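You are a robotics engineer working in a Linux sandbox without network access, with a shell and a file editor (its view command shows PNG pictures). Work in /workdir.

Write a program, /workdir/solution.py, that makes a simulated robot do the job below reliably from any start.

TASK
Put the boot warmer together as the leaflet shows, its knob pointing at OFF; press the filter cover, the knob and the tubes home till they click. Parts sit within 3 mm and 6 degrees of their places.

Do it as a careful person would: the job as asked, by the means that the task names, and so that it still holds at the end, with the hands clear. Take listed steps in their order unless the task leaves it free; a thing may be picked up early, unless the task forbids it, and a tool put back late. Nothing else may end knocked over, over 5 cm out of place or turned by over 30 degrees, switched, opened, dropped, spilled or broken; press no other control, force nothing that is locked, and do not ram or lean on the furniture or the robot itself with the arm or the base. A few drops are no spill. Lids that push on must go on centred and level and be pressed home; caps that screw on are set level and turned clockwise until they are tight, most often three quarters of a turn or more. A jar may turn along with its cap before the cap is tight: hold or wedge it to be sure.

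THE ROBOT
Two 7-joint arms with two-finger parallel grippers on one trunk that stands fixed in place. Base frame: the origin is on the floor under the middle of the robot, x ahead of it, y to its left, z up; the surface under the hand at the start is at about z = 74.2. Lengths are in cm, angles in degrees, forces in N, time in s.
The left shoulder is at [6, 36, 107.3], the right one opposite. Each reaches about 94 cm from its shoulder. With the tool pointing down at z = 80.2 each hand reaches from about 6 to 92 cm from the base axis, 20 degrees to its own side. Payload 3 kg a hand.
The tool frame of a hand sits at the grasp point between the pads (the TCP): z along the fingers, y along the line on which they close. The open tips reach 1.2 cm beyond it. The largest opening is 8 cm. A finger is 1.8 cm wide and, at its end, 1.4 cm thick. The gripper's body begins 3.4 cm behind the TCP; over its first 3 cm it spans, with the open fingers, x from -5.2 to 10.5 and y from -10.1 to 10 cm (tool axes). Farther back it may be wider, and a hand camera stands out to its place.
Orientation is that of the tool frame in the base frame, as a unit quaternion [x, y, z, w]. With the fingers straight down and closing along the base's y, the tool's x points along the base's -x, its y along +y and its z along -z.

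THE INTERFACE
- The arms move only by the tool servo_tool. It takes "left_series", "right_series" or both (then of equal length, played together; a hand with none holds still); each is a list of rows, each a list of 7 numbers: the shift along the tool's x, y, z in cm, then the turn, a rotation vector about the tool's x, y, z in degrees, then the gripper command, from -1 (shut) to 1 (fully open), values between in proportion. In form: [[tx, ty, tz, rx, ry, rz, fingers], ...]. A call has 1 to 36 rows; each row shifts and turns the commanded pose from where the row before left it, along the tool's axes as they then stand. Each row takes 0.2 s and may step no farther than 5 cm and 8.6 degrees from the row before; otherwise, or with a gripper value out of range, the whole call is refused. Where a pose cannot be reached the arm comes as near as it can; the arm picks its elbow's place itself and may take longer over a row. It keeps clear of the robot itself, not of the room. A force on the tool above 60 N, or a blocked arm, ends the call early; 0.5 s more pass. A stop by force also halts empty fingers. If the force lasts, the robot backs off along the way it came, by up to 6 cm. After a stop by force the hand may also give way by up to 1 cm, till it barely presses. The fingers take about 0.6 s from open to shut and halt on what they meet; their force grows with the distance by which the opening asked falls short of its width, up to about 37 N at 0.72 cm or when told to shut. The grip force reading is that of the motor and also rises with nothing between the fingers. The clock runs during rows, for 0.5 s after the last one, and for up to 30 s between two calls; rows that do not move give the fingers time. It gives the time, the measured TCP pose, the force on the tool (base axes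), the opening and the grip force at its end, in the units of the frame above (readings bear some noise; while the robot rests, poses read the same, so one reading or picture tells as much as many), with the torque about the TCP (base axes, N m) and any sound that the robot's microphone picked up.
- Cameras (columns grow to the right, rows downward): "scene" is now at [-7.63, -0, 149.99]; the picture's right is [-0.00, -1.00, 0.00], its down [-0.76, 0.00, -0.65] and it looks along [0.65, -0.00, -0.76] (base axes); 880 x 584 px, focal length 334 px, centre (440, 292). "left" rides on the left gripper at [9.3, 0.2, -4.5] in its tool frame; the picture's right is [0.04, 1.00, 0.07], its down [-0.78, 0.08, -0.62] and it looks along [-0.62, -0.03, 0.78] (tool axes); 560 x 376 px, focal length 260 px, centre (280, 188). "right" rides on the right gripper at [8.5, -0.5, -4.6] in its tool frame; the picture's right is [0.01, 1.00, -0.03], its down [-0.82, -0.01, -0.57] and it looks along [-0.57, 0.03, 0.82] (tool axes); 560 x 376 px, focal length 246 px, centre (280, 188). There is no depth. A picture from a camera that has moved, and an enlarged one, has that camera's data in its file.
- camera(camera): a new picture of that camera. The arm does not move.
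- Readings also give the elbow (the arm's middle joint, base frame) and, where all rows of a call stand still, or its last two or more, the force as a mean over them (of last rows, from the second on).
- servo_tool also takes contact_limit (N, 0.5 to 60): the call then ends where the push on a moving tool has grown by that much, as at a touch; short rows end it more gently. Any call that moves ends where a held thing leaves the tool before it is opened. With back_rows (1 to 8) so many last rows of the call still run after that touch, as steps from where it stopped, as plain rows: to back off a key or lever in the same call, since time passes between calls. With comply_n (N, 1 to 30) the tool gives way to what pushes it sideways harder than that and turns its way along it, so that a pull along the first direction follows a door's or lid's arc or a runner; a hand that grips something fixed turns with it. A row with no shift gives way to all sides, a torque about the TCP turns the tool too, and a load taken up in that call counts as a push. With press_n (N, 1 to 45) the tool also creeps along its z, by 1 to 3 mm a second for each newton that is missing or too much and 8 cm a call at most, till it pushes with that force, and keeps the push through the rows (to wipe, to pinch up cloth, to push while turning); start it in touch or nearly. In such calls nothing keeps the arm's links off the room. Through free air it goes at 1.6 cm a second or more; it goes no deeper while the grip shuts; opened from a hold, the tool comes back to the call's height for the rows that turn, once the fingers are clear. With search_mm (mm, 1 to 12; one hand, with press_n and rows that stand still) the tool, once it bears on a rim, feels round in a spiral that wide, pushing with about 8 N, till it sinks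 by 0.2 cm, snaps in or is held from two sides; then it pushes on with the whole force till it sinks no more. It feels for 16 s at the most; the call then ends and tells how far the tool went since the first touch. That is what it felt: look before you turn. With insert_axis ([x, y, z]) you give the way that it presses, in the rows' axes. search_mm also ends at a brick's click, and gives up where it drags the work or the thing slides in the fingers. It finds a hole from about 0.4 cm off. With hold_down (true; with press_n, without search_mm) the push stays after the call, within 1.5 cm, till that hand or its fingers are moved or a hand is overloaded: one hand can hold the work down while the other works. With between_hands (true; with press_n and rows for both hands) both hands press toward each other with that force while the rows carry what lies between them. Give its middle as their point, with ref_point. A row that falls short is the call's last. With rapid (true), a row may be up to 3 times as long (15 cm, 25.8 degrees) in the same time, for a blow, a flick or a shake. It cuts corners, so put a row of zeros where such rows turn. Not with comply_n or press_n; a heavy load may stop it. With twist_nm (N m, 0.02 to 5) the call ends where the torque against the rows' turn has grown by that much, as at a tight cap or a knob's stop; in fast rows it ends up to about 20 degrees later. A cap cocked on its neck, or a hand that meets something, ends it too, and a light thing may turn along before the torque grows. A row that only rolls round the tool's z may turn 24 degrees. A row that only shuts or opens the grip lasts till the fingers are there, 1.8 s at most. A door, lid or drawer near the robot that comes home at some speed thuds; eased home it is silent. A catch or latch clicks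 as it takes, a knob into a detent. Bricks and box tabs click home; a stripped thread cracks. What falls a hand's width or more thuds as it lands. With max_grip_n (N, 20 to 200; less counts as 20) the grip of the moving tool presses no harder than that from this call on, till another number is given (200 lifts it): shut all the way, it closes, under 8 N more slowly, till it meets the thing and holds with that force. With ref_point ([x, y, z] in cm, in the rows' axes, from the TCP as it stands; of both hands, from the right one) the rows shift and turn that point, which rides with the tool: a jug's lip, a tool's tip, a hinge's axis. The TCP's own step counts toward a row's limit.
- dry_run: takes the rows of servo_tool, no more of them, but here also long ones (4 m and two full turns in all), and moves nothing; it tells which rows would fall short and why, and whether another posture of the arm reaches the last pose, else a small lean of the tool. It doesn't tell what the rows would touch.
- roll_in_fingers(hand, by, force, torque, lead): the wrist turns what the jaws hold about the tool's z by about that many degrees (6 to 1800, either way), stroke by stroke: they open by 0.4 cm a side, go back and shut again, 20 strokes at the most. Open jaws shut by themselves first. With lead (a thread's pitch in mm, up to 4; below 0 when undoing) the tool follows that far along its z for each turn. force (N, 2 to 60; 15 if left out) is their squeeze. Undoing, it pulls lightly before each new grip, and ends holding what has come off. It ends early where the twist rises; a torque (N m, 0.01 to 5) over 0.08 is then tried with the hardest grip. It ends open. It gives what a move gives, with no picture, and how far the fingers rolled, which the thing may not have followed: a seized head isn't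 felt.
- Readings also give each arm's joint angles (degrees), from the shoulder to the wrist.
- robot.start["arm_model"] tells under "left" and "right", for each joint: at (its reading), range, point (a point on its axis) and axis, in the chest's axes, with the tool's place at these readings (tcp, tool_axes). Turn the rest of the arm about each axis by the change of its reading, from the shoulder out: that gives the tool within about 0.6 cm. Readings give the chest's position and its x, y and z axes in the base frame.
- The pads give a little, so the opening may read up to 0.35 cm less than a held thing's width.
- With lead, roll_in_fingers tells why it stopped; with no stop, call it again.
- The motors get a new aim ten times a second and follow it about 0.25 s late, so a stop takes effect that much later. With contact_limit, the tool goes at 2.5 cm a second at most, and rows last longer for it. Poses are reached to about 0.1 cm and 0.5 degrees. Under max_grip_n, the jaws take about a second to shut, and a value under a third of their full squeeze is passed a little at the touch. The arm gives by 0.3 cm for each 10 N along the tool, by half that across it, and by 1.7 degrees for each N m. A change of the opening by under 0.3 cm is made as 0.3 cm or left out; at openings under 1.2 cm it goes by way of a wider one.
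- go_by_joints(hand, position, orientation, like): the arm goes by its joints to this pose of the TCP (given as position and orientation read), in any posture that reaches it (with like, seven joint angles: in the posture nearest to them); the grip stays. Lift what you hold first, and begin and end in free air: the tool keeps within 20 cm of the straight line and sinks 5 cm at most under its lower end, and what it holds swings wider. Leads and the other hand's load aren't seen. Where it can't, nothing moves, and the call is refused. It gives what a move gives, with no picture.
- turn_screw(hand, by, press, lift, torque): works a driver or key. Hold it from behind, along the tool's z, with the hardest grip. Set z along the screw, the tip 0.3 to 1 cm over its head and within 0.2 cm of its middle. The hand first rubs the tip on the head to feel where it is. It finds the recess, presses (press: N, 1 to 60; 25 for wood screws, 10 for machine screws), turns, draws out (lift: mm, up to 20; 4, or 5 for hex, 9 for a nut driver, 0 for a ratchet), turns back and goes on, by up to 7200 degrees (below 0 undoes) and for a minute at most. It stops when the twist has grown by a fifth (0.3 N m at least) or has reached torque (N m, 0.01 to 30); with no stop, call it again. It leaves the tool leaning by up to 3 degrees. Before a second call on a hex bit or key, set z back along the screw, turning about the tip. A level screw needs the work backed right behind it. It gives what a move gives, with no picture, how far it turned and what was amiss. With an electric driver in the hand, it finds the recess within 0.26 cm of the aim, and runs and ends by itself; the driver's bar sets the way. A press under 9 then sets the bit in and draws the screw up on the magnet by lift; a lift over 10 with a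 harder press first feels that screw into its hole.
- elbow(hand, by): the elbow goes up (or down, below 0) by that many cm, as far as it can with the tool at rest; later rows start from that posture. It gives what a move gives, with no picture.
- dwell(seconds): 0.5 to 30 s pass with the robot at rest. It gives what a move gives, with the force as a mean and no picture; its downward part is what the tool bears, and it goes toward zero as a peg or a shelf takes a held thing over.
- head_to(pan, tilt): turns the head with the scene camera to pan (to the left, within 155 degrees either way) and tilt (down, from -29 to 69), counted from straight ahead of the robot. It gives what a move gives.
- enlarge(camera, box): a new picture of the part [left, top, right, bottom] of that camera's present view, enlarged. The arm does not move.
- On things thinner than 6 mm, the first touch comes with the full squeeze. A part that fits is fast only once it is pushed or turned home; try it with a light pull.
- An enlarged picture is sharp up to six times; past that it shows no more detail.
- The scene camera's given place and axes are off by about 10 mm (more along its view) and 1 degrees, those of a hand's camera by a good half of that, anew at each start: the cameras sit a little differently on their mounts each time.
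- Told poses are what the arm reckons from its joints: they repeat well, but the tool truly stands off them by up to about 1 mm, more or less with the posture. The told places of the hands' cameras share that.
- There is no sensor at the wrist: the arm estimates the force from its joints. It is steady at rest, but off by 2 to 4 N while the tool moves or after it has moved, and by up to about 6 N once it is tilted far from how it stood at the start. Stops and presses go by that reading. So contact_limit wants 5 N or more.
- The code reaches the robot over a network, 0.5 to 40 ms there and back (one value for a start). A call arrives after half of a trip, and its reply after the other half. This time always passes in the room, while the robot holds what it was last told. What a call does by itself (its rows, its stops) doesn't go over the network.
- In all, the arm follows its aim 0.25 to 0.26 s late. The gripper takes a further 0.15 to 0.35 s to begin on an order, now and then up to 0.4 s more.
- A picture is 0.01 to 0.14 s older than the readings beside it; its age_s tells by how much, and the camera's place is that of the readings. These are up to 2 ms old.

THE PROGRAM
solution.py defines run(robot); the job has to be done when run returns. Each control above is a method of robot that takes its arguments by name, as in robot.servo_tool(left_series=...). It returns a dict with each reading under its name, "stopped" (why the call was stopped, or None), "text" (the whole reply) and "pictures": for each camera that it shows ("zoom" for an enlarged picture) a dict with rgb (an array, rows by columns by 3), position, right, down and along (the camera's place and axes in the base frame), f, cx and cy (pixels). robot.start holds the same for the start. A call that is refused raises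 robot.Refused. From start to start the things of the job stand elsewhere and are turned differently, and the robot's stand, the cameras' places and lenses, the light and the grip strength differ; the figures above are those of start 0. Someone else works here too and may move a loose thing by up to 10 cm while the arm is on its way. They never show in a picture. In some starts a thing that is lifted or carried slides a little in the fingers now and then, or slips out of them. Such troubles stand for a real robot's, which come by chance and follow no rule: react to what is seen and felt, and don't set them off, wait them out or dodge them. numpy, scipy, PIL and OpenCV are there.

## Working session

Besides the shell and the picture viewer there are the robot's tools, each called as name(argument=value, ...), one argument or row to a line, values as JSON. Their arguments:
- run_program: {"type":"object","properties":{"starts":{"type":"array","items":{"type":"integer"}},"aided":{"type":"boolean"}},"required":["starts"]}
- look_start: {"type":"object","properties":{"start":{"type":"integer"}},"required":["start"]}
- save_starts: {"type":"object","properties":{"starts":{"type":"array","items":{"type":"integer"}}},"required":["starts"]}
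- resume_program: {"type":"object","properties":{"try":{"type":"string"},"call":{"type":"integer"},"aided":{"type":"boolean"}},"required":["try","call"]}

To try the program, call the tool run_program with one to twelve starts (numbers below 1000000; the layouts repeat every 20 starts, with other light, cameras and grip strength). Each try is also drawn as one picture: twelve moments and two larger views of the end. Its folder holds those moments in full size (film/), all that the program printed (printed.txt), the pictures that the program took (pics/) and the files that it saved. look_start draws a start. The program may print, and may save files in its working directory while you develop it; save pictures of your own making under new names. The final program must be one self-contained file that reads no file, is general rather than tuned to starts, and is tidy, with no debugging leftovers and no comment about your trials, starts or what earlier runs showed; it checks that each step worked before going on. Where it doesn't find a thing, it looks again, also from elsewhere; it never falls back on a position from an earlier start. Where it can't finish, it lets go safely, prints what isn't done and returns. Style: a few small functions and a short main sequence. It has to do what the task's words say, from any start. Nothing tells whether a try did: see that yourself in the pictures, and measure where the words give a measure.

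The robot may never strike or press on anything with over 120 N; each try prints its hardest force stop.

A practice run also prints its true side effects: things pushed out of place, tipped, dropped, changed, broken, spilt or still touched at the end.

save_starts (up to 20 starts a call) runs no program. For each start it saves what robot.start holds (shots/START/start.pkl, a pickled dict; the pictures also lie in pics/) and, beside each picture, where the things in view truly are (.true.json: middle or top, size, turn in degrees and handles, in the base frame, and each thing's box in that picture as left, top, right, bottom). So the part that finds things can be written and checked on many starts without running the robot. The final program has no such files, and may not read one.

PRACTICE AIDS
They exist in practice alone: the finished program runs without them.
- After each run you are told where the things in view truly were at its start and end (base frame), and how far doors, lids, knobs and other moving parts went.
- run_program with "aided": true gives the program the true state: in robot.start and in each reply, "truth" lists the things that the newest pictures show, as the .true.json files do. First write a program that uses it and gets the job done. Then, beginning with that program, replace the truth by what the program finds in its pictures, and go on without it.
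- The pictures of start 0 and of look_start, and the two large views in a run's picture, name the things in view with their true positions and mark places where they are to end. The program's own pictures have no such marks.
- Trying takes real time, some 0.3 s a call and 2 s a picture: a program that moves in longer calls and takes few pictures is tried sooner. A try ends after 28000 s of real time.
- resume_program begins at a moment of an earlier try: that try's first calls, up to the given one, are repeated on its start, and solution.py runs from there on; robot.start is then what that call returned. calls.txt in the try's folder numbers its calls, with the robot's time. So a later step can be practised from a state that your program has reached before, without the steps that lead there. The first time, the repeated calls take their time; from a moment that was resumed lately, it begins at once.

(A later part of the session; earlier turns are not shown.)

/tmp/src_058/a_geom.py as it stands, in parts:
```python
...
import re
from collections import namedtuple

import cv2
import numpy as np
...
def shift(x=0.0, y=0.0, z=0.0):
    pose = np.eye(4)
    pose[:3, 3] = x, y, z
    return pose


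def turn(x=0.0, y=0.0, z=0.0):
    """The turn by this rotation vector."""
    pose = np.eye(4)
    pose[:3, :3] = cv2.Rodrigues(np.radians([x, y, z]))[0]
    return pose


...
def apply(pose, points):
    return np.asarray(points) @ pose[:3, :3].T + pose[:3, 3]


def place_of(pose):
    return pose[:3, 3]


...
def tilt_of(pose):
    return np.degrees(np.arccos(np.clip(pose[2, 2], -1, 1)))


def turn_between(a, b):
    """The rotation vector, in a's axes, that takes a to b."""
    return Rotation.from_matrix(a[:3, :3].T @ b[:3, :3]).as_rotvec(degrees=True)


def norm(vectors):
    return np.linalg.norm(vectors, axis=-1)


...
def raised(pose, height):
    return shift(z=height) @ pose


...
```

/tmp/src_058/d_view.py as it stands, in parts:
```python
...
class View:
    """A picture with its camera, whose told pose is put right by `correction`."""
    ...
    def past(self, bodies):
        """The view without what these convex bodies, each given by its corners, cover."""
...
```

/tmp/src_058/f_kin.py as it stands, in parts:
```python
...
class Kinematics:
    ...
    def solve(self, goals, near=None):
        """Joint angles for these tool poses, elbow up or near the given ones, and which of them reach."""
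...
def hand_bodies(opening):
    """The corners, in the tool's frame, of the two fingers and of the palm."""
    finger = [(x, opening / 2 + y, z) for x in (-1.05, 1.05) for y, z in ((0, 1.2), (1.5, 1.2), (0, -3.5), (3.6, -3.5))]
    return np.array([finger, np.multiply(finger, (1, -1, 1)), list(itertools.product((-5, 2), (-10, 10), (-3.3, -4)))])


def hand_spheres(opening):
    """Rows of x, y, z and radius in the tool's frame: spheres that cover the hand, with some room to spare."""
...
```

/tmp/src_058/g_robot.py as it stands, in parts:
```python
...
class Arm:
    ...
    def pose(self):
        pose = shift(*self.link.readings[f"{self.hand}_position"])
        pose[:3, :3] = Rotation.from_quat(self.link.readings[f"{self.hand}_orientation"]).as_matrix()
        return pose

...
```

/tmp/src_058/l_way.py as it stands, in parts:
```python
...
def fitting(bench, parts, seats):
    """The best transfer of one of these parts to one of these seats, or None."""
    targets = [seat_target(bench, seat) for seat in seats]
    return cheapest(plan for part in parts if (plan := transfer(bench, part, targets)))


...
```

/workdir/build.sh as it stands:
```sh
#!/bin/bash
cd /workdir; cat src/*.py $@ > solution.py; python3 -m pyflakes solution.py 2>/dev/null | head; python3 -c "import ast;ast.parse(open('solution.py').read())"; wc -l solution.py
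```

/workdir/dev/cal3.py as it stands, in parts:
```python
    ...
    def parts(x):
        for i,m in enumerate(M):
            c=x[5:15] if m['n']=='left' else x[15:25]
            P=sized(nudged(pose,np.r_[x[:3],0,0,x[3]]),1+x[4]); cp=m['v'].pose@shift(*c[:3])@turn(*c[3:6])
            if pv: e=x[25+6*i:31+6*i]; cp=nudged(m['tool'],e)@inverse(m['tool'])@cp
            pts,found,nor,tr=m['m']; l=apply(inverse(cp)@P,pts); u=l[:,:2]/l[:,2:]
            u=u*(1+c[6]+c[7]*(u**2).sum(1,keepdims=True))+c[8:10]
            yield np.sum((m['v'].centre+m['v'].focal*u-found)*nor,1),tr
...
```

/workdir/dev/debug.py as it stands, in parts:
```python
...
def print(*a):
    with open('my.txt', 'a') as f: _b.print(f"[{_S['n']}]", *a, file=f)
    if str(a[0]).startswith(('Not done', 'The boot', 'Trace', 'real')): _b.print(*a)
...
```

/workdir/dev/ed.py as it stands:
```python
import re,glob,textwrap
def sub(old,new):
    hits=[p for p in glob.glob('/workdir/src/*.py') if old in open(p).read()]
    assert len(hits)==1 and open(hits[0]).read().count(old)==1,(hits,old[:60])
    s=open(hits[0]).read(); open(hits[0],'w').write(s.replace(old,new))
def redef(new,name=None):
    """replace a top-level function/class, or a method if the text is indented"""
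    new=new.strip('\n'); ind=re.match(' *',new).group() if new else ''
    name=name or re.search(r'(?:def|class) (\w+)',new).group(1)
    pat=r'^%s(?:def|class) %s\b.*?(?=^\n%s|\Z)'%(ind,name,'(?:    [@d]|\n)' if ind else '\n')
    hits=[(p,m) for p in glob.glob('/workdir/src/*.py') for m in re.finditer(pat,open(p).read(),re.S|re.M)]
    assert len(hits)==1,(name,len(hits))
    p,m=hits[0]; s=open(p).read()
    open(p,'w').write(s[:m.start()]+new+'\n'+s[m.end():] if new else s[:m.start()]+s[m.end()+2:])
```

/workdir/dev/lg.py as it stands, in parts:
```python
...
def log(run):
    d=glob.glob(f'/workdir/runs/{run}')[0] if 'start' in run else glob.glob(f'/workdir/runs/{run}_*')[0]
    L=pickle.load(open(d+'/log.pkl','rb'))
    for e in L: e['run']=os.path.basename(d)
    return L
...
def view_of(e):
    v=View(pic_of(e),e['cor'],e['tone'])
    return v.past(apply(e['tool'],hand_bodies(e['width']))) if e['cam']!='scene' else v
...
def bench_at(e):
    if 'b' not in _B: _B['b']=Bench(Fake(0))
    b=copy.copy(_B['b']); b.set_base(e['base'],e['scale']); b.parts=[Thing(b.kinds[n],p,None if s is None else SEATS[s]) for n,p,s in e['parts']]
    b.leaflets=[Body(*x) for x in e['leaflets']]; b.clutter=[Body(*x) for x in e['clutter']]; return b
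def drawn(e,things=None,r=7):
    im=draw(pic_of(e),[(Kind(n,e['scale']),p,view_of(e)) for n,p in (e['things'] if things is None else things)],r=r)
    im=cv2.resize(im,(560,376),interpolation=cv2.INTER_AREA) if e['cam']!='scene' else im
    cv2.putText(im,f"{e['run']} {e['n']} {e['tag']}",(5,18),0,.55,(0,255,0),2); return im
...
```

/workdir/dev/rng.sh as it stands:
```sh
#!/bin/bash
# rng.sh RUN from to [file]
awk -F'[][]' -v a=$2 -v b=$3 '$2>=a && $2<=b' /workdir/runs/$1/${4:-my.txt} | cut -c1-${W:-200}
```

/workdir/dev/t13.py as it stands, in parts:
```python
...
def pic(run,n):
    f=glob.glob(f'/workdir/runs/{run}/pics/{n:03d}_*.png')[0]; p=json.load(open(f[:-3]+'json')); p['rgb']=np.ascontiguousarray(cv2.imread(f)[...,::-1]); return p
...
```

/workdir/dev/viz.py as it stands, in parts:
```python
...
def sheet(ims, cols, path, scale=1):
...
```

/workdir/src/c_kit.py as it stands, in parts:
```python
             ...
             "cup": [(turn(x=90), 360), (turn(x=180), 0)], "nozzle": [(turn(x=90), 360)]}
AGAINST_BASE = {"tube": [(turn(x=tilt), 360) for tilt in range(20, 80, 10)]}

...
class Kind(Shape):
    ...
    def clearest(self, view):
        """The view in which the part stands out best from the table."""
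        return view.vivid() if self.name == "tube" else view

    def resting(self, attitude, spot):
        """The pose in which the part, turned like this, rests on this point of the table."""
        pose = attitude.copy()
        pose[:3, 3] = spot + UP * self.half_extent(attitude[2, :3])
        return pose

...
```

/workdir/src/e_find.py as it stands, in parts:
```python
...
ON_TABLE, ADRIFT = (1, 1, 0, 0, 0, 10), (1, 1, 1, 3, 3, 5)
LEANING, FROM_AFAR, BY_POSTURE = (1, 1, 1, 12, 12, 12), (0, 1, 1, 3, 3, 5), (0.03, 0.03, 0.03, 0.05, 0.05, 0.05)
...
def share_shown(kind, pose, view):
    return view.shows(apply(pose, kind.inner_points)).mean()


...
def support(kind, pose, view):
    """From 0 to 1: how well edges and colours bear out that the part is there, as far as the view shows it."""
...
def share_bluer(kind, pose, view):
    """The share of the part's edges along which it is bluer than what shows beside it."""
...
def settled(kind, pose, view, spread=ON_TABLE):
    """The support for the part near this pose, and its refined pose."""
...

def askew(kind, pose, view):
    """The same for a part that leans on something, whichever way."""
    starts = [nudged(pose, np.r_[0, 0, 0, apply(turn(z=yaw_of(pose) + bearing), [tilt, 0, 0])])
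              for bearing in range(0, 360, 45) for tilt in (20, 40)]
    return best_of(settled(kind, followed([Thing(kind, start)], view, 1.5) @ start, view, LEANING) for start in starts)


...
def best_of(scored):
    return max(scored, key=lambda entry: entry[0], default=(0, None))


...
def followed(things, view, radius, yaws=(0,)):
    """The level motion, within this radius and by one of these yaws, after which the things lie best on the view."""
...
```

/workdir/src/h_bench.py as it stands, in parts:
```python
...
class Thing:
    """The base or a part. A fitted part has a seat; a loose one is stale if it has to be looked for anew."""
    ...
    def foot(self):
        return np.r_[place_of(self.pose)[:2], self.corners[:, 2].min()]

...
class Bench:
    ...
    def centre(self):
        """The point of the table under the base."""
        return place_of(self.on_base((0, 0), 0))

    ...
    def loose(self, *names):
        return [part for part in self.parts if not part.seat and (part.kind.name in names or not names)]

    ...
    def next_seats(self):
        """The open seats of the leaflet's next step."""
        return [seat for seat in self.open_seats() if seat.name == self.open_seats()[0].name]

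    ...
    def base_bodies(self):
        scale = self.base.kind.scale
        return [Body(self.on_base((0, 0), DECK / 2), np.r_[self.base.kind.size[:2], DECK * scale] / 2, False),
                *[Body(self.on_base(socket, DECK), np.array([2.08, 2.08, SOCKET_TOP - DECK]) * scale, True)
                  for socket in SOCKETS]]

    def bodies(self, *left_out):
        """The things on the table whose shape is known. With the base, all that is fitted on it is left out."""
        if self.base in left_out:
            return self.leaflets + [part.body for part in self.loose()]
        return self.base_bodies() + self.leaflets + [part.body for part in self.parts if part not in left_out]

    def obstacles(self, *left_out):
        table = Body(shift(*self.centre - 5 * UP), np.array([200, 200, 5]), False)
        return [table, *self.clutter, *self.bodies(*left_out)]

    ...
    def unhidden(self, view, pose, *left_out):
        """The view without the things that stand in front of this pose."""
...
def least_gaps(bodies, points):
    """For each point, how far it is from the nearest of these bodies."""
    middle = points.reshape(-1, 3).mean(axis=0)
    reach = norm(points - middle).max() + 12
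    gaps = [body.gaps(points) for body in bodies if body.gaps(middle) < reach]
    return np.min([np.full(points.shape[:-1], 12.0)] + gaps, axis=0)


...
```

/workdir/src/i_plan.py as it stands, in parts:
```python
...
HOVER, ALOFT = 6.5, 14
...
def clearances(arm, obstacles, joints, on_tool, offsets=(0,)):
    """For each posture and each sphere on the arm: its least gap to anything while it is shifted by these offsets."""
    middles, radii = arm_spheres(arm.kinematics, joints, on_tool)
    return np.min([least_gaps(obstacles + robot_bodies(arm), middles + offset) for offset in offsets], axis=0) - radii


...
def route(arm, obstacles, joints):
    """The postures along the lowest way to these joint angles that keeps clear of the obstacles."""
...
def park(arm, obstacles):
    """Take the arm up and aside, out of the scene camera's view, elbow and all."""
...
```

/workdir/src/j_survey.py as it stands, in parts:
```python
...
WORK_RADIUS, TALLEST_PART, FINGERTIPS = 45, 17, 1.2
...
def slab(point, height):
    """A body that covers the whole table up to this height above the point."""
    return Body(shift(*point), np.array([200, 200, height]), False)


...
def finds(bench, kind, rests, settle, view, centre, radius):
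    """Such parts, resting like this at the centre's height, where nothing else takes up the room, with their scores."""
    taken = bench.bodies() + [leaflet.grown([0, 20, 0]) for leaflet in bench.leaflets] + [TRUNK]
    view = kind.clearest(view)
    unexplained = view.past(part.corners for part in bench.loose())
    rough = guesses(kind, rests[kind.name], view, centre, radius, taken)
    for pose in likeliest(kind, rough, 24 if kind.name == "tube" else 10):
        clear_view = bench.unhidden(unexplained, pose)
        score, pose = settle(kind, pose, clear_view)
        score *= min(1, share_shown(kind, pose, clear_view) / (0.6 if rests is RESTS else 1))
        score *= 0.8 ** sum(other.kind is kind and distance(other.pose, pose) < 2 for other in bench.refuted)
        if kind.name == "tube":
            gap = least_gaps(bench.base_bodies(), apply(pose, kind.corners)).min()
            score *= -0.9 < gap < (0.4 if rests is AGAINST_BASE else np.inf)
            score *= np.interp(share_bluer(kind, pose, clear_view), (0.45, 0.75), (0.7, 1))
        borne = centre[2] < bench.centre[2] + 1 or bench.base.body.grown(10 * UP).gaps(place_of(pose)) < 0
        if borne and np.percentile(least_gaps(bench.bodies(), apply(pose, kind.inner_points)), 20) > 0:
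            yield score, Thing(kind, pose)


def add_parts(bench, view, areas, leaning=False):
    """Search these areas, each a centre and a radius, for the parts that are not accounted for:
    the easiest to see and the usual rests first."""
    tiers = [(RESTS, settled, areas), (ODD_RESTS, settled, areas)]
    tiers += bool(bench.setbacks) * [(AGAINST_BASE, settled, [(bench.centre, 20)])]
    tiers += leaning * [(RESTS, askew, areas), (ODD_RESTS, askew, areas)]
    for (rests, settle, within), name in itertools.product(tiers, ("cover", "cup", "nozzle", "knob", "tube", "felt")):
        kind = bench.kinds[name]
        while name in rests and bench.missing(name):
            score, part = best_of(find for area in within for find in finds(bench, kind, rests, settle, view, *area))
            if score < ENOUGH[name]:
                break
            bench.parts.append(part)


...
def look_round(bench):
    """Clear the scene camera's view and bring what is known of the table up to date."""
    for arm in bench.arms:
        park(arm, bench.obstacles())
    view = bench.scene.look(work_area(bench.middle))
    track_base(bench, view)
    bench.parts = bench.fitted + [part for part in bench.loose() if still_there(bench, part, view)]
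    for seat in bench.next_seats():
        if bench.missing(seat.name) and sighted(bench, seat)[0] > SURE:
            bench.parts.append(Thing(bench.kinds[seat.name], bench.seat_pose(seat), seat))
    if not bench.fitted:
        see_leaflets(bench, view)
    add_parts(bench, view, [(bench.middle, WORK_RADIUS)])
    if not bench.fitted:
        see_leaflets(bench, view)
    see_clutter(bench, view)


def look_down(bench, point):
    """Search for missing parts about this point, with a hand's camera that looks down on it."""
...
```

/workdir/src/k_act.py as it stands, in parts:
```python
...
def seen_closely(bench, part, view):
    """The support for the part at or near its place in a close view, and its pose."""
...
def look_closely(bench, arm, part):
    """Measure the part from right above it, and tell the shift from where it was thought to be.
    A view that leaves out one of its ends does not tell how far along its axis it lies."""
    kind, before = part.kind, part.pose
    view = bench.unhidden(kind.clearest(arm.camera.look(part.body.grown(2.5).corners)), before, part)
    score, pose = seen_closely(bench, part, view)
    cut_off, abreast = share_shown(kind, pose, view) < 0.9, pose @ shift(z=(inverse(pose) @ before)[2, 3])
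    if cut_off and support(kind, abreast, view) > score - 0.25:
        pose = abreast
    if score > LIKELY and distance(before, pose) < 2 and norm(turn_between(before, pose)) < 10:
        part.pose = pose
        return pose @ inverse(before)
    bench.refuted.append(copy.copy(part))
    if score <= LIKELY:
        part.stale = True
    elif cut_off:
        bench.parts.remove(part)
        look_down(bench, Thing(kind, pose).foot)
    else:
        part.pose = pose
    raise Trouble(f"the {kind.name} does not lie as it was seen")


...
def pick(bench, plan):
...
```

```bash
cd /workdir/dev; python3 - <<'EOF'
from lg import *
L=log('060_start225'); ims=[]
for n in (30,36,55,101,216,229):
    e=[e for e in L if e['n']==n and e['tag']=='close'][0]
    ims.append(drawn(e,[('tube',e['before'])]))
sheet(ims,3,'/tmp/v.png')
e=[e for e in L if e['n']==30 and e['tag']=='close'][0]; b=bench_at(e); t=b.loose('tube')[0]; t.pose=e['before']; k=t.kind
v=b.unhidden(k.clearest(view_of(e)),t.pose,t)
for sp in (ON_TABLE,ADRIFT,LEANING):
    s,p=settled(k,t.pose,v,sp); print(s,place_of(p),tilt_of(p),share_shown(k,p,v))
print([(tt['centre'],tt['tilt']) for tt in e['truth'] if 'tube' in tt['name']])
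EOF
```

```text
0.34533026336790745 [58.65 11.42 81.34] 40.00000000000001 1.0
0.343541872659247 [58.6  11.48 81.3 ] 40.61450693738156 1.0
0.3442679390155279 [58.62 11.49 81.17] 40.56170122189791 1.0
[([59.0, 11.0, 81.5], 145), ([63.8, 7.2, 86.8], 0)]
```

View /tmp/v.png

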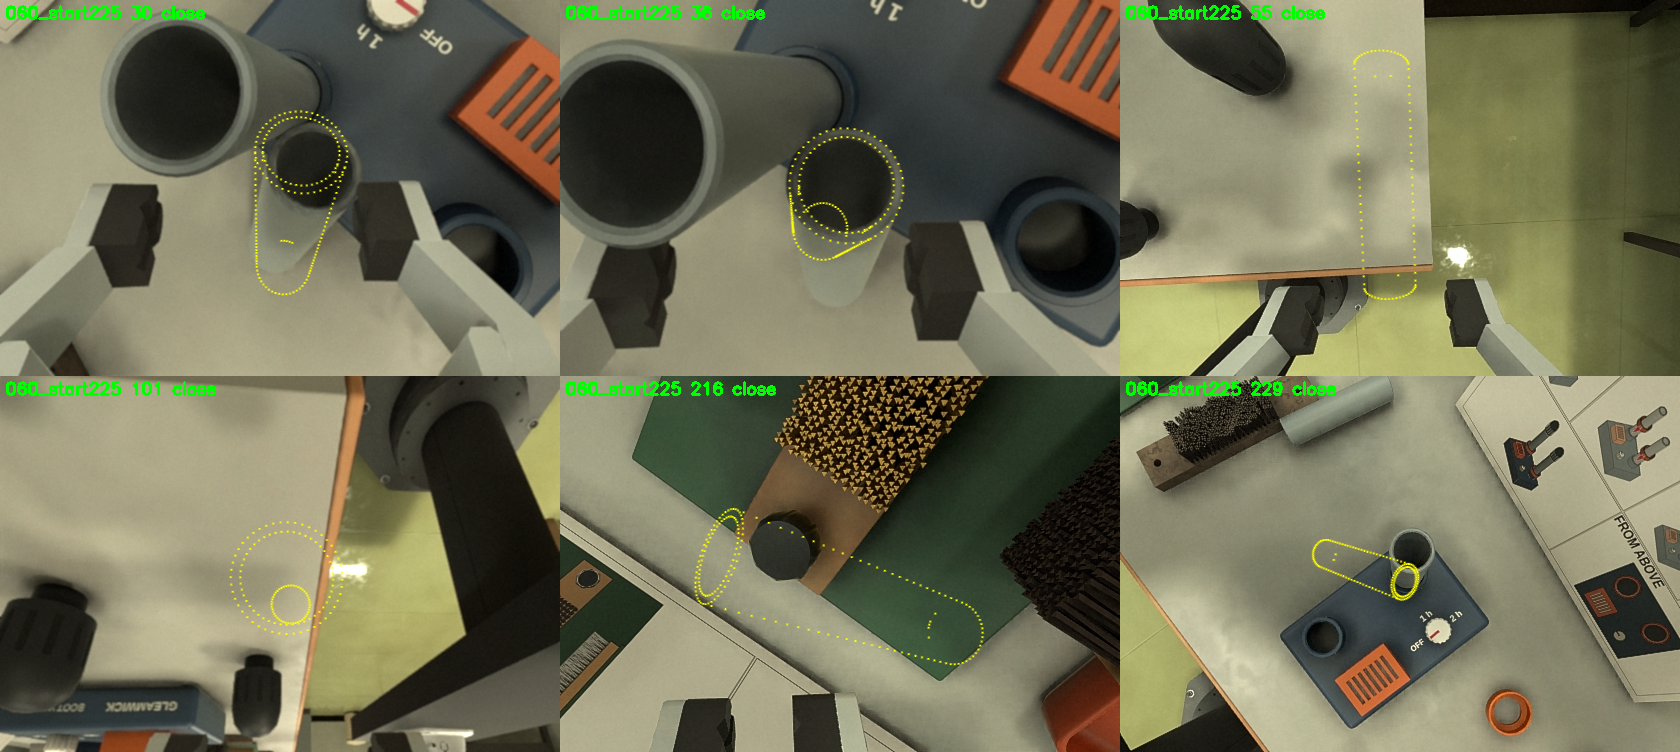

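```bash
cd /workdir/dev; cat > t17.py <<'EOF'
from lg import *
import time, functools
L=log('060_start225')
R=[e for e in L if e['tag']=='round']; e=[e for e in R if e['n']>=26][0]
c=[e for e in L if e['n']==30 and e['tag']=='close'][0]; c2=[e for e in L if e['n']==36 and e['tag']=='close'][0]
if sys.argv[1]=='0':
  for nm,tilts,settle in (('10',range(20,80,10),settled),('10L',range(20,80,10),functools.partial(settled,spread=LEANING)),('5',np.arange(17.5,80,5),settled),('5L',np.arange(17.5,80,5),functools.partial(settled,spread=LEANING))):
    b=bench_at(e); b.parts=[p for p in b.parts if p not in b.loose('tube')]; k=b.kinds['tube']; AGAINST_BASE['tube']=[(turn(x=a),360) for a in tilts]
    t0=time.time(); s,t=best_of(finds(b,k,AGAINST_BASE,settle,view_of(e),b.centre,20)); print(nm,round(s,2),place_of(t.pose),tilt_of(t.pose),time.time()-t0)
    b.parts.append(t)
    for cc in (c,c2):
        v=b.unhidden(k.clearest(view_of(cc)),t.pose,t); s,p=seen_closely(b,t,v); print('   close',round(s,2),place_of(p),tilt_of(p),norm(turn_between(t.pose,p)))
else:
  for e in [e for e in L if e['tag']=='above' and 44<e['n']<146]:
    b=bench_at(e); k=b.kinds['tube']
    for t in b.loose('tube'):
        v=k.clearest(view_of(e)); print(e['n'],place_of(t.pose),round(tilt_of(t.pose)),round(support(k,t.pose,v),2),round(share_bluer(k,t.pose,v),2),(t.foot[2]-b.centre[2]).round(1),least_gaps(b.bodies(t)+b.clutter,t.corners).min().round(1))
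EOF
(python3 t17.py 0 > o1.txt 2>&1 &  python3 t17.py 1 > o2.txt 2>&1; wait); cat o1.txt o2.txt
```

```text
10 0.7 [58.63 11.24 81.34] 40.00000000000001 7.9463231563568115
   close 0.57 [59.78 10.57 80.63] 27.327630505990964 18.74533689052416
   close 0.4 [58.53 11.37 81.34] 40.00000000000001 5.266116034504367
10L 0.74 [58.63 11.19 81.44] 38.631692673637524 7.525574445724487
   close 0.47 [58.67 11.33 81.44] 38.631692673637524 5.563688852933958
   close 0.45 [58.61 11.27 81.44] 38.631692673637524 4.049106743733941
5 0.73 [58.67 11.15 81.48] 37.5 15.135142087936401
   close 0.47 [58.76 11.21 81.48] 37.5 4.257664289562762
   close 0.45 [58.71 11.17 81.48] 37.5 3.1579945975366845
5L 0.8 [58.97 10.97 81.61] 34.05432706110636 15.1008939743042
   close 0.75 [58.88 10.97 81.61] 34.05432706110636 0.06071422665803247
   close 0.64 [58.9  10.9  81.61] 34.05432706110636 0.06361921981173803
53 [ 47.06 -32.    77.33] 91 0.61 0.62 0.7 4.8
75 [65.46 59.99 76.7 ] 53 0.65 0.86 -3.7 -2.2
77 [64.77  4.64 83.62] 84 0.47 0.91 6.4 -1.6
98 [ 41.11 -26.95  76.36] 62 0.6 0.62 -3.2 4.5
120 [65.42 59.72 76.92] 52 0.64 0.85 -3.6 -2.2
132 [65.53 59.91 75.99] 50 0.61 0.81 -4.7 -2.1
```

```bash
cd /workdir/dev; head -20 ../src/a_geom.py; python3 - <<'EOF'
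from ed import *
sub('for tilt in range(20, 80, 10)]}','for tilt in range(20, 80, 5)]}')
sub('[(AGAINST_BASE, settled, [(bench.centre, 20)])]','[(AGAINST_BASE, partial(settled, spread=LEANING), [(bench.centre, 20)])]')
sub('from collections import namedtuple\n','from collections import namedtuple\nfrom functools import partial\n') if 'functools' not in open('/workdir/src/a_geom.py').read() else print('has functools')
sub('''        score, pose = settle(kind, pose, clear_view)
''','''        score, pose = settle(kind, pose, clear_view)
        part = Thing(kind, pose)
''')
sub('''            gap = least_gaps(bench.base_bodies(), apply(pose, kind.corners)).min()
            score *= -0.9 < gap < (0.4 if rests is AGAINST_BASE else np.inf)
''','''            gap = least_gaps(bench.base_bodies(), part.corners).min()
            score *= -0.9 < gap < (0.4 if rests is AGAINST_BASE else np.inf) and part.foot[2] > centre[2] - 1.5
''')
sub('''            yield score, Thing(kind, pose)
''','''            yield score, part
''')
EOF
```

```text
"""Assemble the boot warmer: felt, cover, knob (at OFF), tubes, drip cups, nozzles.

Things are found by matching the edges and colours of simple shape models to the pictures. The
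cameras are calibrated on the base, moves are checked against a model of the arms and of what stands
on the table, and every part is measured in the hand before it goes in and in its seat afterwards.
Lengths are in cm, angles in degrees, poses are 4 x 4 matrices in the robot's base frame.
"""
import copy
import itertools
import re
from collections import namedtuple

import cv2
import numpy as np
from scipy.spatial.transform import Rotation

HANDS = ("left", "right")
UP = np.array([0.0, 0.0, 1.0])
```

```bash
cd /workdir; ./build.sh dev/debug.py dev/e52.py; awk 'length>120' src/*.py
```

```text
2237 solution.py
```

resume_program(
  try="054_start225",
  call=205,
  aided=true,
)

```text
start 225: the program ran to its end; ended at 921 s after 133 calls; force stops 0; side effects: none; picture: runs/061_start225/film.png
truly, at the start (base frame, cm): boot warmer base middle [58.4, 2.9, 78.2], turned 8.0 degrees; felt filter middle [45.7, 21.9, 75.5], turned 98.0 degrees; drip cup middle [66.2, -12.5, 75.5], turned -156.0 degrees; nozzle middle [69.0, 26.0, 78.1], turned 9.0 degrees; drip cup middle [71.4, -28.4, 75.5], turned 76.0 degrees; nozzle middle [42.6, -13.3, 78.1], turned 85.0 degrees; filter cover middle [56.6, -14.7, 75.7], turned -2.0 degrees; timer knob middle [54.2, 22.2, 75.5], turned -58.0 degrees; air tube middle [72.8, -11.8, 76.4], turned -73.0 degrees; air tube middle [56.7, -27.4, 76.4], turned -30.0 degrees; leaflet middle [91.9, -0.4, 89.0], turned -91.0 degrees; worn sole brush middle [55.3, 34.7, 76.8], turned -94.0 degrees; light switch rocker middle [104.1, 19.1, 124.9], turned to 7.0 degrees (shut -7.0, open 7.0)
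truly, at the end (base frame, cm): boot warmer base middle [59.8, 0.7, 78.2], turned -7.0 degrees; felt filter middle [55.2, -2.4, 80.5], turned -7.0 degrees; drip cup middle [54.3, 4.9, 82.5], turned -112.0 degrees; nozzle middle [66.2, 3.4, 95.9], turned -26.0 degrees; drip cup middle [66.1, 3.4, 82.5], turned 85.0 degrees; nozzle middle [54.3, 4.8, 95.9], turned 105.0 degrees; filter cover middle [55.1, -2.4, 80.7], turned -7.0 degrees; timer knob middle [64.1, -3.7, 80.5], turned -4.0 degrees; air tube middle [54.4, 4.9, 86.8], turned 101.0 degrees; air tube middle [66.1, 3.4, 86.8], turned -105.0 degrees; thumb nut middle [44.8, 54.7, 78.2], turned -88.0 degrees; boot scraper middle [54.9, 55.0, 79.6], turned -88.0 degrees; new sole brush middle [54.9, 55.0, 77.6], turned -88.0 degrees
truly, parts that move: light switch rocker turns from -7 (shut) to 7 (open) degrees: 7 at the start, 7 to 7 on the way, 7 at the end
The boot warmer is put together.
real 243 s, cpu 52
```

```bash
cd /workdir; grep -v "above" runs/061_start225/my.txt | cut -c1-190 | head -40; W=200 dev/rng.sh 061_start225 28 52 mycalls.txt
```

```text
[4]  track [0.83] err [ 0.   -0.06  0.08] tilt 0.0/0 yaw 0.3
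[5]  sighted tube scene s0.02 shown 0.38 off [0.   0.41 1.07] [-0.1 -0.4  0. ] err [-6.95 -5.19  6.43] tilt 0.4/145
[7]  sighted tube right s0.22 shown 0.70 off [0.   0.1  0.23] [-2.7  0.7  0.2] err [-6.95 -5.5   5.6 ] tilt 2.8/145
[8] look_round missing ['tube'] bad [] clutter 7
[21] Setback: no tube is to be seen.
[24]  track [0.83] err [ 0.   -0.06  0.08] tilt 0.0/0 yaw 0.3
[25]  sighted tube scene s0.02 shown 0.35 off [0.   0.3  1.16] [-1.6 -0.4  0. ] err [-6.95 -5.3   6.53] tilt 1.6/145
[27]  sighted tube right s0.24 shown 0.70 off [0.   0.17 0.04] [-3.   0.3 -0.1] err [-6.95 -5.43  5.4 ] tilt 3.1/145
[28] PICK tube right cost 11.8 lean 22 [58.59 11.2  81.44] to seat
[37]  close s0.83 moved [0. 0. 0.] err [-7.51  7.8  -5.36] tilt 38.9/0
[37] Setback: the tube does not lie as it was seen.
[40]  track [0.23 0.82 0.79] err [ 0.06 -0.04  0.08] tilt 0.0/0 yaw -0.0
[40] PICK tube left cost 11.4 lean 15 [69.39 25.99 76.47] to seat
[43]  close s0.82 moved [-0.02 -0.01  0.  ] err [-0.03 -0.02  0.07] tilt 90.0/90
[49]  hold s0.90 w 3.32 slid [-0.   -0.02  0.  ] [ 0.    0.02 -0.05] err [-0.04  0.11 -0.02] tilt 0.1/179
[49]  seat s0.00 False
[50]  seat s0.00 False
[51]  inplace True s0.77
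[54] ! servo_tool l {'press_n': 20}  ['heard: snap'] pos [54.43, 4.96, 91.89] F [-5.7, 8.9, 16.8] w 3.3
[54]  lowered [-0.    0.05 -0.03]
[60] ! go_by_joints l {}  [] pos [36.01, 52.05, 114.31] F [0.3, 0.1, 1.2] w 4.0
[61]  track [0.91] err [ 0.06 -0.04  0.08] tilt 0.0/0 yaw -0.0
[62]  sighted tube scene s0.83 shown 0.53 off [ 0.    0.02 -0.14] [-0.3  0.9  0.2] err [ 0.01 -0.07 -0.07] tilt 1.0/180
[62]  inspect True
[62] PICK cup right cost 1.7 lean 0 [ 66.52 -15.17  75.56] to seat
[64]  close s0.87 moved [-0.09  0.06  0.  ] err [ 0.03 -0.01  0.06] tilt 0.0/0
[70]  hold s0.70 w 5.32 slid [-0.03  0.02  0.26] [-0.   -0.01 -0.  ] err [-0.01 -0.06  0.15] tilt 0.3/0
[70]  seat s0.00 (array([-0.07,  0.02, -0.  ]), array([-0.01,  0.02, -0.15]))
[72]  lowered [ 0.02 -0.   -0.11]
[77]  track [0.93 0.8 ] err [0.1  0.02 0.08] tilt 0.0/0 yaw 0.2
[78]  sighted cup scene s0.95 shown 0.42 off [ 0.    0.02 -0.04] [ 0.1 -1.   0.2] err [ 0.13 -0.03  0.06] tilt 1.0/0
[78]  inspect True
[78] PICK cup right cost 1.7 lean 0 [ 71.57 -28.59  75.56] to seat
[80]  close s0.87 moved [-0.18  0.11  0.  ] err [-0.01 -0.08  0.06] tilt 0.0/0
[86]  hold s0.71 w 5.5 slid [-0.08  0.07  0.02] [-0.01 -0.04 -0.  ] err [0.02 0.02 0.04] tilt 0.1/0
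[86]  seat s0.00 (array([-0.05, -0.06, -0.01]), array([-0.01, -0.02,  0.19]))
[88]  lowered [-0.06  0.03 -0.11]
[93]  track [0.93] err [0.1  0.02 0.08] tilt 0.0/0 yaw 0.2
[94]  sighted cup scene s0.90 shown 0.10 off [ 0.   -0.13 -0.07] [ 0.2 -0.2 -0.1] err [ 0.08 -0.08  0.04] tilt 0.3/0
[96]  sighted cup left s0.88 shown 0.38 off [ 0.   -0.33 -0.26] [ 0.2 -1.4  0.5] err [ 0.08 -0.29 -0.16] tilt 1.4/0
[28] t=658.0 servo_tool r {}  [] pos [35.96, -51.99, 114.24] F [1.0, 0.6, -0.1] w 8.0
[29] t=681.1 servo_tool r {}  [] pos [59.94, 8.42, 98.09] F [1.7, 0.9, -0.1] w 5.0
[30] t=682.2 servo_tool r {}  [] pos [59.86, 8.41, 92.12] F [1.1, 0.3, -0.9] w 5.0
[31] t=682.9 servo_tool r {}  [] pos [60.04, 8.34, 92.37] F [0.9, 0.4, 0.4] w 5.0
[32] t=None enlarge right
[33] t=691.5 servo_tool r {}  [] pos [36.49, -52.18, 114.06] F [1.7, -0.4, -2.4] w 5.0
[34] t=692.2 servo_tool r {}  [] pos [36.51, -52.16, 114.07] F [1.6, -0.2, -2.5] w 5.0
[35] t=692.9 servo_tool r {}  [] pos [35.96, -51.97, 114.27] F [1.8, -0.8, -0.7] w 5.0
[36] t=699.9 servo_tool l {}  [] pos [54.26, 3.93, 111.71] F [1.0, 1.5, 2.3] w 8.0
[37] t=None enlarge left
[38] t=708.4 servo_tool l {}  [] pos [36.02, 52.06, 114.18] F [2.1, 0.9, 0.5] w 8.0
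[39] t=None enlarge scene
[40] t=None enlarge scene
[41] t=718.8 servo_tool l {}  [] pos [73.61, 22.92, 92.79] F [0.7, 0.5, -1.0] w 5.0
[42] t=719.9 servo_tool l {}  [] pos [73.43, 23.0, 83.1] F [0.3, 1.1, -0.3] w 5.0
[43] t=None enlarge left
[44] t=721.4 servo_tool l {}  [] pos [73.29, 23.11, 82.0] F [1.0, 0.4, -0.5] w 5.0
[45] t=724.1 servo_tool l {'contact_limit': 8}  [] pos [73.48, 23.05, 76.57] F [-0.2, 1.1, 0.1] w 5.0
[46] t=725.6 servo_tool l {}  [] pos [73.48, 23.04, 76.57] F [-0.4, 0.8, 0.1] w 3.32
[47] t=727.1 servo_tool l {}  [] pos [73.29, 23.07, 83.11] F [0.4, 1.0, -1.3] w 3.32
[48] t=734.9 servo_tool l {}  [] pos [54.29, 4.92, 98.43] F [0.2, 3.5, -4.5] w 3.32
[49] t=None enlarge left
[50] t=None enlarge left
[51] t=None enlarge scene
[52] t=736.4 servo_tool l {}  [] pos [54.46, 4.9, 95.28] F [1.0, 4.0, -3.8] w 3.32
```

```bash
cd /workdir; ./build.sh; cd dev; python3 lg.py 061_start225:37; ls ../runs/061_start225/pics | head -40 | tr '\n' ' '; cat cs.py; cat ../src/g_robot.py | sed -n 60,146p
```

```text
2108 solution.py
242_zoom.json 242_zoom.png 243_left.json 243_left.png 244_right.json 244_right.png 245_scene.json 245_scene.png 246_zoom.json 246_zoom.png 247_zoom.json 247_zoom.png 249_zoom.json 249_zoom.png 252_zoom.json 252_zoom.png 254_zoom.json 254_zoom.png 257_zoom.json 257_zoom.png 259_zoom.json 259_zoom.png 261_zoom.json 261_zoom.png 264_zoom.json 264_zoom.png 268_zoom.json 268_zoom.png 269_zoom.json 269_zoom.png 271_zoom.json 271_zoom.png 277_zoom.json 277_zoom.png 282_zoom.json 282_zoom.png 284_zoom.json 284_zoom.png 285_zoom.json 285_zoom.png import glob,cv2,numpy as np,sys,json
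# cs.py RUN from to [cols] : contact sheet of a try's own pictures
d='/workdir/runs/'+sys.argv[1]; a,b=int(sys.argv[2]),int(sys.argv[3]); c=int(sys.argv[4]) if len(sys.argv)>4 else 6; w=1620//c
ims=[]
for f in sorted(glob.glob(d+'/pics/*zoom.png')):
    n=int(f[-12:-9])
    if a<=n<=b:
        im=cv2.resize(cv2.imread(f),(w,w*2//3),interpolation=cv2.INTER_AREA); cv2.putText(im,str(n),(4,16),0,.55,(0,255,0),2); ims.append(im)
while len(ims)%c: ims.append(ims[0]*0)
cv2.imwrite('/tmp/v.png',np.vstack([np.hstack(ims[i:i+c]) for i in range(0,len(ims),c)])); print(len(ims))
    """One arm with its gripper and camera. `load` is the part that it holds, `hold` its pose in the tool's frame."""

    def __init__(self, link, hand):
        self.link, self.hand = link, hand
        chest = shift(*link.readings["chest position"])
        chest[:3, :3] = np.transpose(link.readings["chest axes"])
        self.kinematics = Kinematics(link.readings["arm_model"][hand], chest)
        side = np.sign(self.kinematics.shoulder[1])
        self.parking = shift(*self.kinematics.shoulder + [30, 16 * side, 7]) @ pointing_down(20 * side)
        self.opening, self.load, self.hold = OPEN, None, None
        self.camera = Camera(link, hand, self)

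    @property
    def pose(self):
        pose = shift(*self.link.readings[f"{self.hand}_position"])
        pose[:3, :3] = Rotation.from_quat(self.link.readings[f"{self.hand}_orientation"]).as_matrix()
        return pose

    @property
    def joints(self):
        return np.array(self.link.readings[f"{self.hand}_joint angles"])

    @property
    def width(self):
        return self.link.readings[f"{self.hand}_grip_width"]

    @property
    def force(self):
        return norm(self.link.readings[f"{self.hand}_ft_force"])

    def servo(self, steps, **options):
        """Play these rows with the present opening; tell why they were stopped, if they were."""
        rows = [[*map(float, step), 2 * float(self.opening) / OPEN - 1] for step in steps]
        for first in range(0, len(rows), 36):
            series = {f"{self.hand}_series": rows[first:first + 36]}
            stopped = self.link.call("servo_tool", **series, **options)["stopped"]
            if self.load and ("left the tool" in (stopped or "") or self.width < 1):
                part, self.load = self.load, None
                self.grip(self.opening, rows=8)
                self.load = part if self.width > self.opening + 1 else None
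                raise Trouble(f"the {part.kind.name} slipped")
            if stopped:
                return stopped
        return None

    def follow(self, poses, step=3.5, **options):
        steps = []
        for start, end in zip([self.pose, *poses], poses):
            twist = turn_between(start, end)
            count = int(max(distance(start, end) / step, norm(twist) / 8)) + 1
            way = (place_of(end) - place_of(start)) / count
            steps += [np.r_[way @ (start @ turn(*twist * k / count))[:3, :3], twist / count] for k in range(count)]
        return self.servo(steps, **options)

    def is_at(self, goal, within):
        return distance(self.pose, goal) < within and norm(turn_between(self.pose, goal)) < 6 * within

    def move(self, goal):
        """Go straight to the goal, and put right what is left of the way unless something holds the hand back."""
        for _ in range(3):
            if self.is_at(goal, 0.25) or self.follow([goal], step=1.5) or self.force > 12:
                break
        if not self.is_at(goal, 0.4):
            raise Trouble(f"the {self.hand} arm did not get to its goal")

    def feel(self, goal, step=0.3, force=6):
        """Go slowly toward the goal; tell whether a touch ended the move."""
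        return bool(self.follow([goal], step, contact_limit=force))

    def press(self, force, **options):
        """Push straight down."""
        self.servo(np.zeros((12, 6)), press_n=force, insert_axis=(-self.pose[2, :3]).tolist(), **options)

    def grip(self, opening, rows=2, **options):
        self.opening = min(opening, OPEN)
        self.servo(np.zeros((rows, 6)), **options)

    def let_go(self):
        self.load = None
        self.grip(self.width + RELEASE)

    def go_by_joints(self, joints):
        goal = self.kinematics.forward(joints)[0]
        self.link.call("go_by_joints", hand=self.hand, position=place_of(goal).tolist(), like=joints.tolist(),
                       orientation=Rotation.from_matrix(goal[:3, :3]).as_quat().tolist())
```

```bash
cd /workdir/dev; python3 cs.py 061_start225 269 285 3; grep -n "" ../runs/061_start225/calls.txt | sed -n 230,238p; ls ../runs/061_start225/film
```

```text
6
230:230 646.4 s enlarge
231:231 652.0 s servo_tool
232:232 652.0 s enlarge
233:233 658.0 s servo_tool
234:234 681.1 s servo_tool
235:235 682.2 s servo_tool
236:236 682.9 s servo_tool
237:237 682.9 s enlarge
238:238 691.5 s servo_tool
00_578s.png
01_578s.png
02_614s.png
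03_646s.png
04_681s.png
05_719s.png
06_758s.png
07_803s.png
08_848s.png
09_895s.png
10_921s.png
11_921s.png
```

View /tmp/v.png

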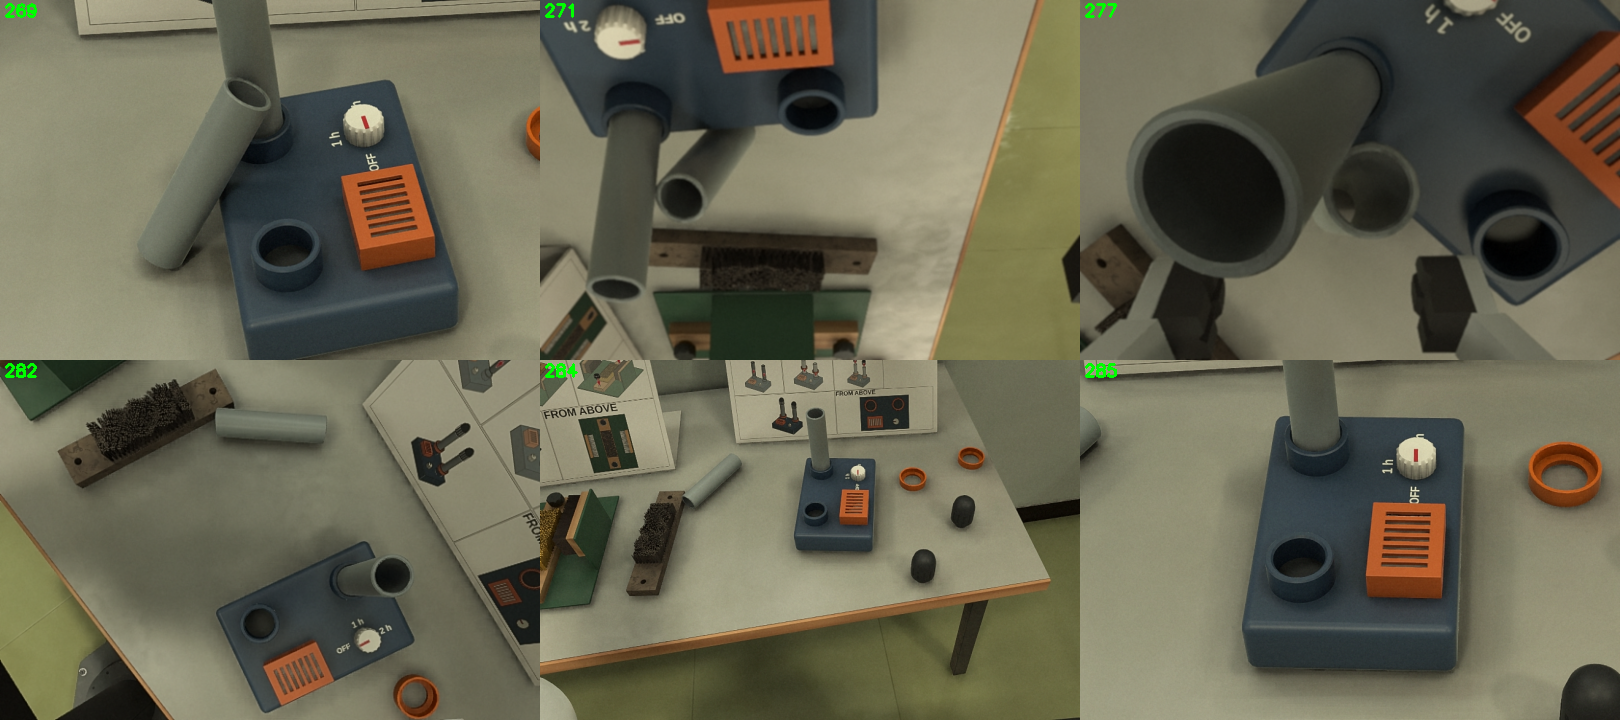

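```bash
cd /workdir/dev; cat t13.py | head -12; python3 - <<'EOF'
from t13 import *
L=log('061_start225'); cams={x['cam']:(x['cor'],x['tone']) for x in L}
e=[e for e in L if e['tag']=='round' and e['n']>=27][0]; b=bench_at(e); t=b.loose('tube')[0]; k=t.kind
print(place_of(t.pose),tilt_of(t.pose),t.pose[:3,2])
plan=fitting(b,[t],b.next_seats()); arm=plan.pick.arm; tool=raised(plan.pick.tool,HOVER); print(place_of(tool))
v=View(pic('061_start225',277),*cams['right']).past(apply(tool,hand_bodies(5)))
v=b.unhidden(k.clearest(v),t.pose,t)
for sp in (ON_TABLE,LEANING):
    s,p=settled(k,t.pose,v,sp); print(s,place_of(p),tilt_of(p),share_shown(k,p,v))
s,p=seen_closely(b,t,v); print('close',s,place_of(p),tilt_of(p),share_shown(k,p,v))
j=arm.kinematics.solve([tool],plan.pick.joints)[0][0]
arm.link.readings['right_joint angles']=list(j); arm.link.readings['right_grip_width']=5
(jp,),_=arm.kinematics.solve([arm.parking]); b.parts.remove(t)
for obs in (b.obstacles(),b.obstacles()+[slab(b.centre,TALLEST_PART)]):
    path=route(arm,obs,jp); print(clearances(arm,b.obstacles(),path,hand_spheres(5)).min(axis=1).round(1))
EOF
```

```text
from lg import *
import json
def pic(run,n):
    f=glob.glob(f'/workdir/runs/{run}/pics/{n:03d}_*.png')[0]; p=json.load(open(f[:-3]+'json')); p['rgb']=np.ascontiguousarray(cv2.imread(f)[...,::-1]); return p
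def setup(run,n,centre,yaw,scale):
    b=Bench(Fake(0)); pose=shift(*centre)@turn(z=yaw); b.set_base(pose,scale)
    first=sorted(glob.glob(f'/workdir/runs/{run}/pics/*zoom.png'))[0]
    tone=View(pic(run,int(first[-12:-9]))).tone_at(square(np.array([65,15,74.2]),20,1)); v=View(pic(run,n),table_tone=tone)
    seen=refined(b.base.kind,followed([b.base],v,5)@pose,v,ADRIFT)
    cor=inverse(v.pose)@pose@inverse(seen)@v.pose
    return b,lambda n:View(pic(run,n),cor,tone)
[58.59 11.2  81.44] 38.8790234737038 [ 0.32 -0.54  0.78]
[60.04  8.42 92.38]
0.3822376678176406 [58.46 11.35 81.44] 38.8790234737038 0.875
0.3958681903179175 [58.38 11.35 81.6 ] 39.93878552507532 0.875
close 0.5397889393251999 [60.26 11.84 81.96] 41.53913100108157 0.375
[1.4 1.5 2.8 4.  4.  4.  4.  4.  4.  4.  4.  4.  4.  4.  4.  4.  4.  4.  4.  4.  4.  4.  4.  4.  4.  4.  4.  4.  4.  4.  4.  4.  4.  4.  4.  4.  4.  4.  4.  4.  4. ]
[ 1.4  1.4 -0.7  0.2  2.3  4.   4.   4.   4.   4.   4.   4.   4.   4.   4.   4.   4.   4.   4.   4.   4.   4.   4.   4.   4.   4.   4.   4.   4.   4.   4.   4.   4.   4.   4.   4.   4.   4.   4.
  4. ]
```

```bash
cd /workdir/dev; python3 - <<'EOF'
from ed import *
sub('for tilt in range(20, 80, 5)]}','for tilt in range(20, 80, 10)]}')
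sub('partial(settled, spread=LEANING)','propped')
sub('from functools import partial\n','')
sub('''def askew(kind, pose, view):
''','''def propped(kind, pose, view):
    """The same for a part that stands on the table at about this slant."""
    starts = [kind.resting(pose @ turn(x=tilt), Thing(kind, pose).foot) for tilt in (-7, -3.5, 0, 3.5, 7)]
    return best_of(settled(kind, followed([Thing(kind, start)], view, 0.9) @ start, view, LEANING) for start in starts)


def askew(kind, pose, view):
''')
sub('''        bench.parts.remove(part)
        look_down(bench, Thing(kind, pose).foot)
''','''        park(arm, bench.obstacles())
        bench.parts.remove(part)
        look_down(bench, Thing(kind, pose).foot)
''')
EOF
cd ..; ./build.sh; awk 'length>120' src/*.py; cd dev; python3 - <<'EOF'
from t13 import *
import time
for run,n in (('061_start225',27),('060_start225',26),('060_start225',43),('059_start225',39),('059_start225',62),('059_start225',133)):
    L=log(run); e=[e for e in L if e['tag']=='round' and e['n']>=n][0]; b=bench_at(e)
    b.parts=[p for p in b.parts if p not in b.loose('tube')]; k=b.kinds['tube']
    t0=time.time(); f=sorted(finds(b,k,AGAINST_BASE,propped,view_of(e),b.centre,20),key=lambda x:-x[0]); s,t=f[0]
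    print(round(s,2),place_of(t.pose),round(tilt_of(t.pose),1),round(time.time()-t0),[(tt['centre'],tt['tilt']) for tt in e['truth'] if 'tube' in tt['name']][0])
EOF
```

```text
2114 solution.py
0.75 [58.54 11.15 81.56] 38.3 11 ([59.0, 11.0, 81.5], 145)
0.74 [58.89 11.24 81.19] 38.9 12 ([59.0, 11.0, 81.5], 145)
0.76 [58.49 11.19 81.48] 39.6 11 ([58.9, 11.0, 81.5], 145)
0.51 [59.12 11.99 80.16] 58.1 11 ([58.7, 12.2, 80.3], 127)
0.64 [58.1  12.61 80.38] 65.1 11 ([58.8, 12.2, 80.3], 127)
0.6 [59.3  12.74 79.85] 63.7 12 ([59.3, 12.4, 80.2], 126)
```

```bash
cd /workdir/dev; python3 - <<'EOF'
from t13 import *
L=log('061_start225'); cams={x['cam']:(x['cor'],x['tone']) for x in L}
e=[e for e in L if e['tag']=='round' and e['n']>=27][0]; b=bench_at(e); t=b.loose('tube')[0]; k=t.kind
plan=fitting(b,[t],b.next_seats()); tool=raised(plan.pick.tool,HOVER)
vs=[View(pic('061_start225',277),*cams['right']).past(apply(tool,hand_bodies(5))),View(pic('061_start225',269),*cams['scene'])]
vs+=[view_of(e) for e in log('060_start225') if e['tag']=='close' and e['n'] in (30,36)]
vs+=[view_of(e) for e in L if e['tag']=='above' and e['n']<22]
for v in vs:
    v=b.unhidden(k.clearest(v),t.pose,t)
    s,p=propped(k,t.pose,v); print(round(s,2),place_of(p),round(tilt_of(p),1),place_of(p@shift(z=5)),share_shown(k,p,v))
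EOF
```

```text
0.48 [57.79 11.9  81.16] 41.4 [59.33  8.98 84.92] 1.0
0.86 [59.17 11.04 81.35] 34.1 [60.14  8.42 85.49] 1.0
0.76 [58.87 11.   81.61] 34.3 [59.87  8.36 85.74] 1.0
0.63 [58.63 11.12 81.75] 36.8 [59.79  8.36 85.75] 1.0
0.66 [58.68 11.18 81.59] 36.5 [59.88  8.45 85.61] 1.0
0.79 [58.99 10.97 81.68] 33.8 [59.97  8.37 85.84] 1.0
0.6 [58.12 11.16 81.72] 38.5 [59.68  8.47 85.64] 1.0
0.87 [58.82 11.17 81.94] 31.4 [59.7   8.71 86.21] 0.7
0.29 [59.79 10.68 81.13] 40.8 [61.52  7.9  84.92] 0.525
0.0 [57.84 10.45 81.78] 31.9 [59.16  8.16 86.02] 0.0
```

```bash
cd /workdir; ./build.sh dev/debug.py dev/e52.py
```

```text
2243 solution.py
```

resume_program(
  try="054_start225",
  call=205,
  aided=true,
)

```text
start 225: the program ran to its end; ended at 1190 s after 197 calls; force stops 0; side effects: none; picture: runs/062_start225/film.png
truly, at the start (base frame, cm): boot warmer base middle [58.4, 2.9, 78.2], turned 8.0 degrees; felt filter middle [45.7, 21.9, 75.5], turned 98.0 degrees; drip cup middle [66.2, -12.5, 75.5], turned -156.0 degrees; nozzle middle [69.0, 26.0, 78.1], turned 9.0 degrees; drip cup middle [71.4, -28.4, 75.5], turned 76.0 degrees; nozzle middle [42.6, -13.3, 78.1], turned 85.0 degrees; filter cover middle [56.6, -14.7, 75.7], turned -2.0 degrees; timer knob middle [54.2, 22.2, 75.5], turned -58.0 degrees; air tube middle [72.8, -11.8, 76.4], turned -73.0 degrees; air tube middle [56.7, -27.4, 76.4], turned -30.0 degrees; leaflet middle [91.9, -0.4, 89.0], turned -91.0 degrees; worn sole brush middle [55.3, 34.7, 76.8], turned -94.0 degrees; light switch rocker middle [104.1, 19.1, 124.9], turned to 7.0 degrees (shut -7.0, open 7.0)
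truly, at the end (base frame, cm): boot warmer base middle [59.9, 3.6, 78.2], turned 11.0 degrees; felt filter middle [56.4, -0.8, 80.5], turned 11.0 degrees; drip cup middle [53.5, 5.8, 82.5], turned -154.0 degrees; nozzle middle [53.4, 5.8, 95.9], turned -10.0 degrees; drip cup middle [65.1, 8.1, 82.5], turned 99.0 degrees; nozzle middle [65.1, 8.1, 95.9], turned 121.0 degrees; filter cover middle [56.4, -0.8, 80.7], turned 11.0 degrees; timer knob middle [65.3, 0.8, 80.5], turned 14.0 degrees; air tube middle [53.4, 5.8, 86.8], turned -82.0 degrees; air tube middle [65.1, 8.1, 86.8], turned -87.0 degrees; thumb nut middle [44.8, 54.7, 78.2], turned -88.0 degrees; boot scraper middle [54.9, 55.0, 79.6], turned -88.0 degrees; new sole brush middle [54.9, 55.0, 77.6], turned -88.0 degrees
truly, parts that move: light switch rocker turns from -7 (shut) to 7 (open) degrees: 7 at the start, 7 to 7 on the way, 7 at the end
The boot warmer is put together.
real 536 s, cpu 134
```

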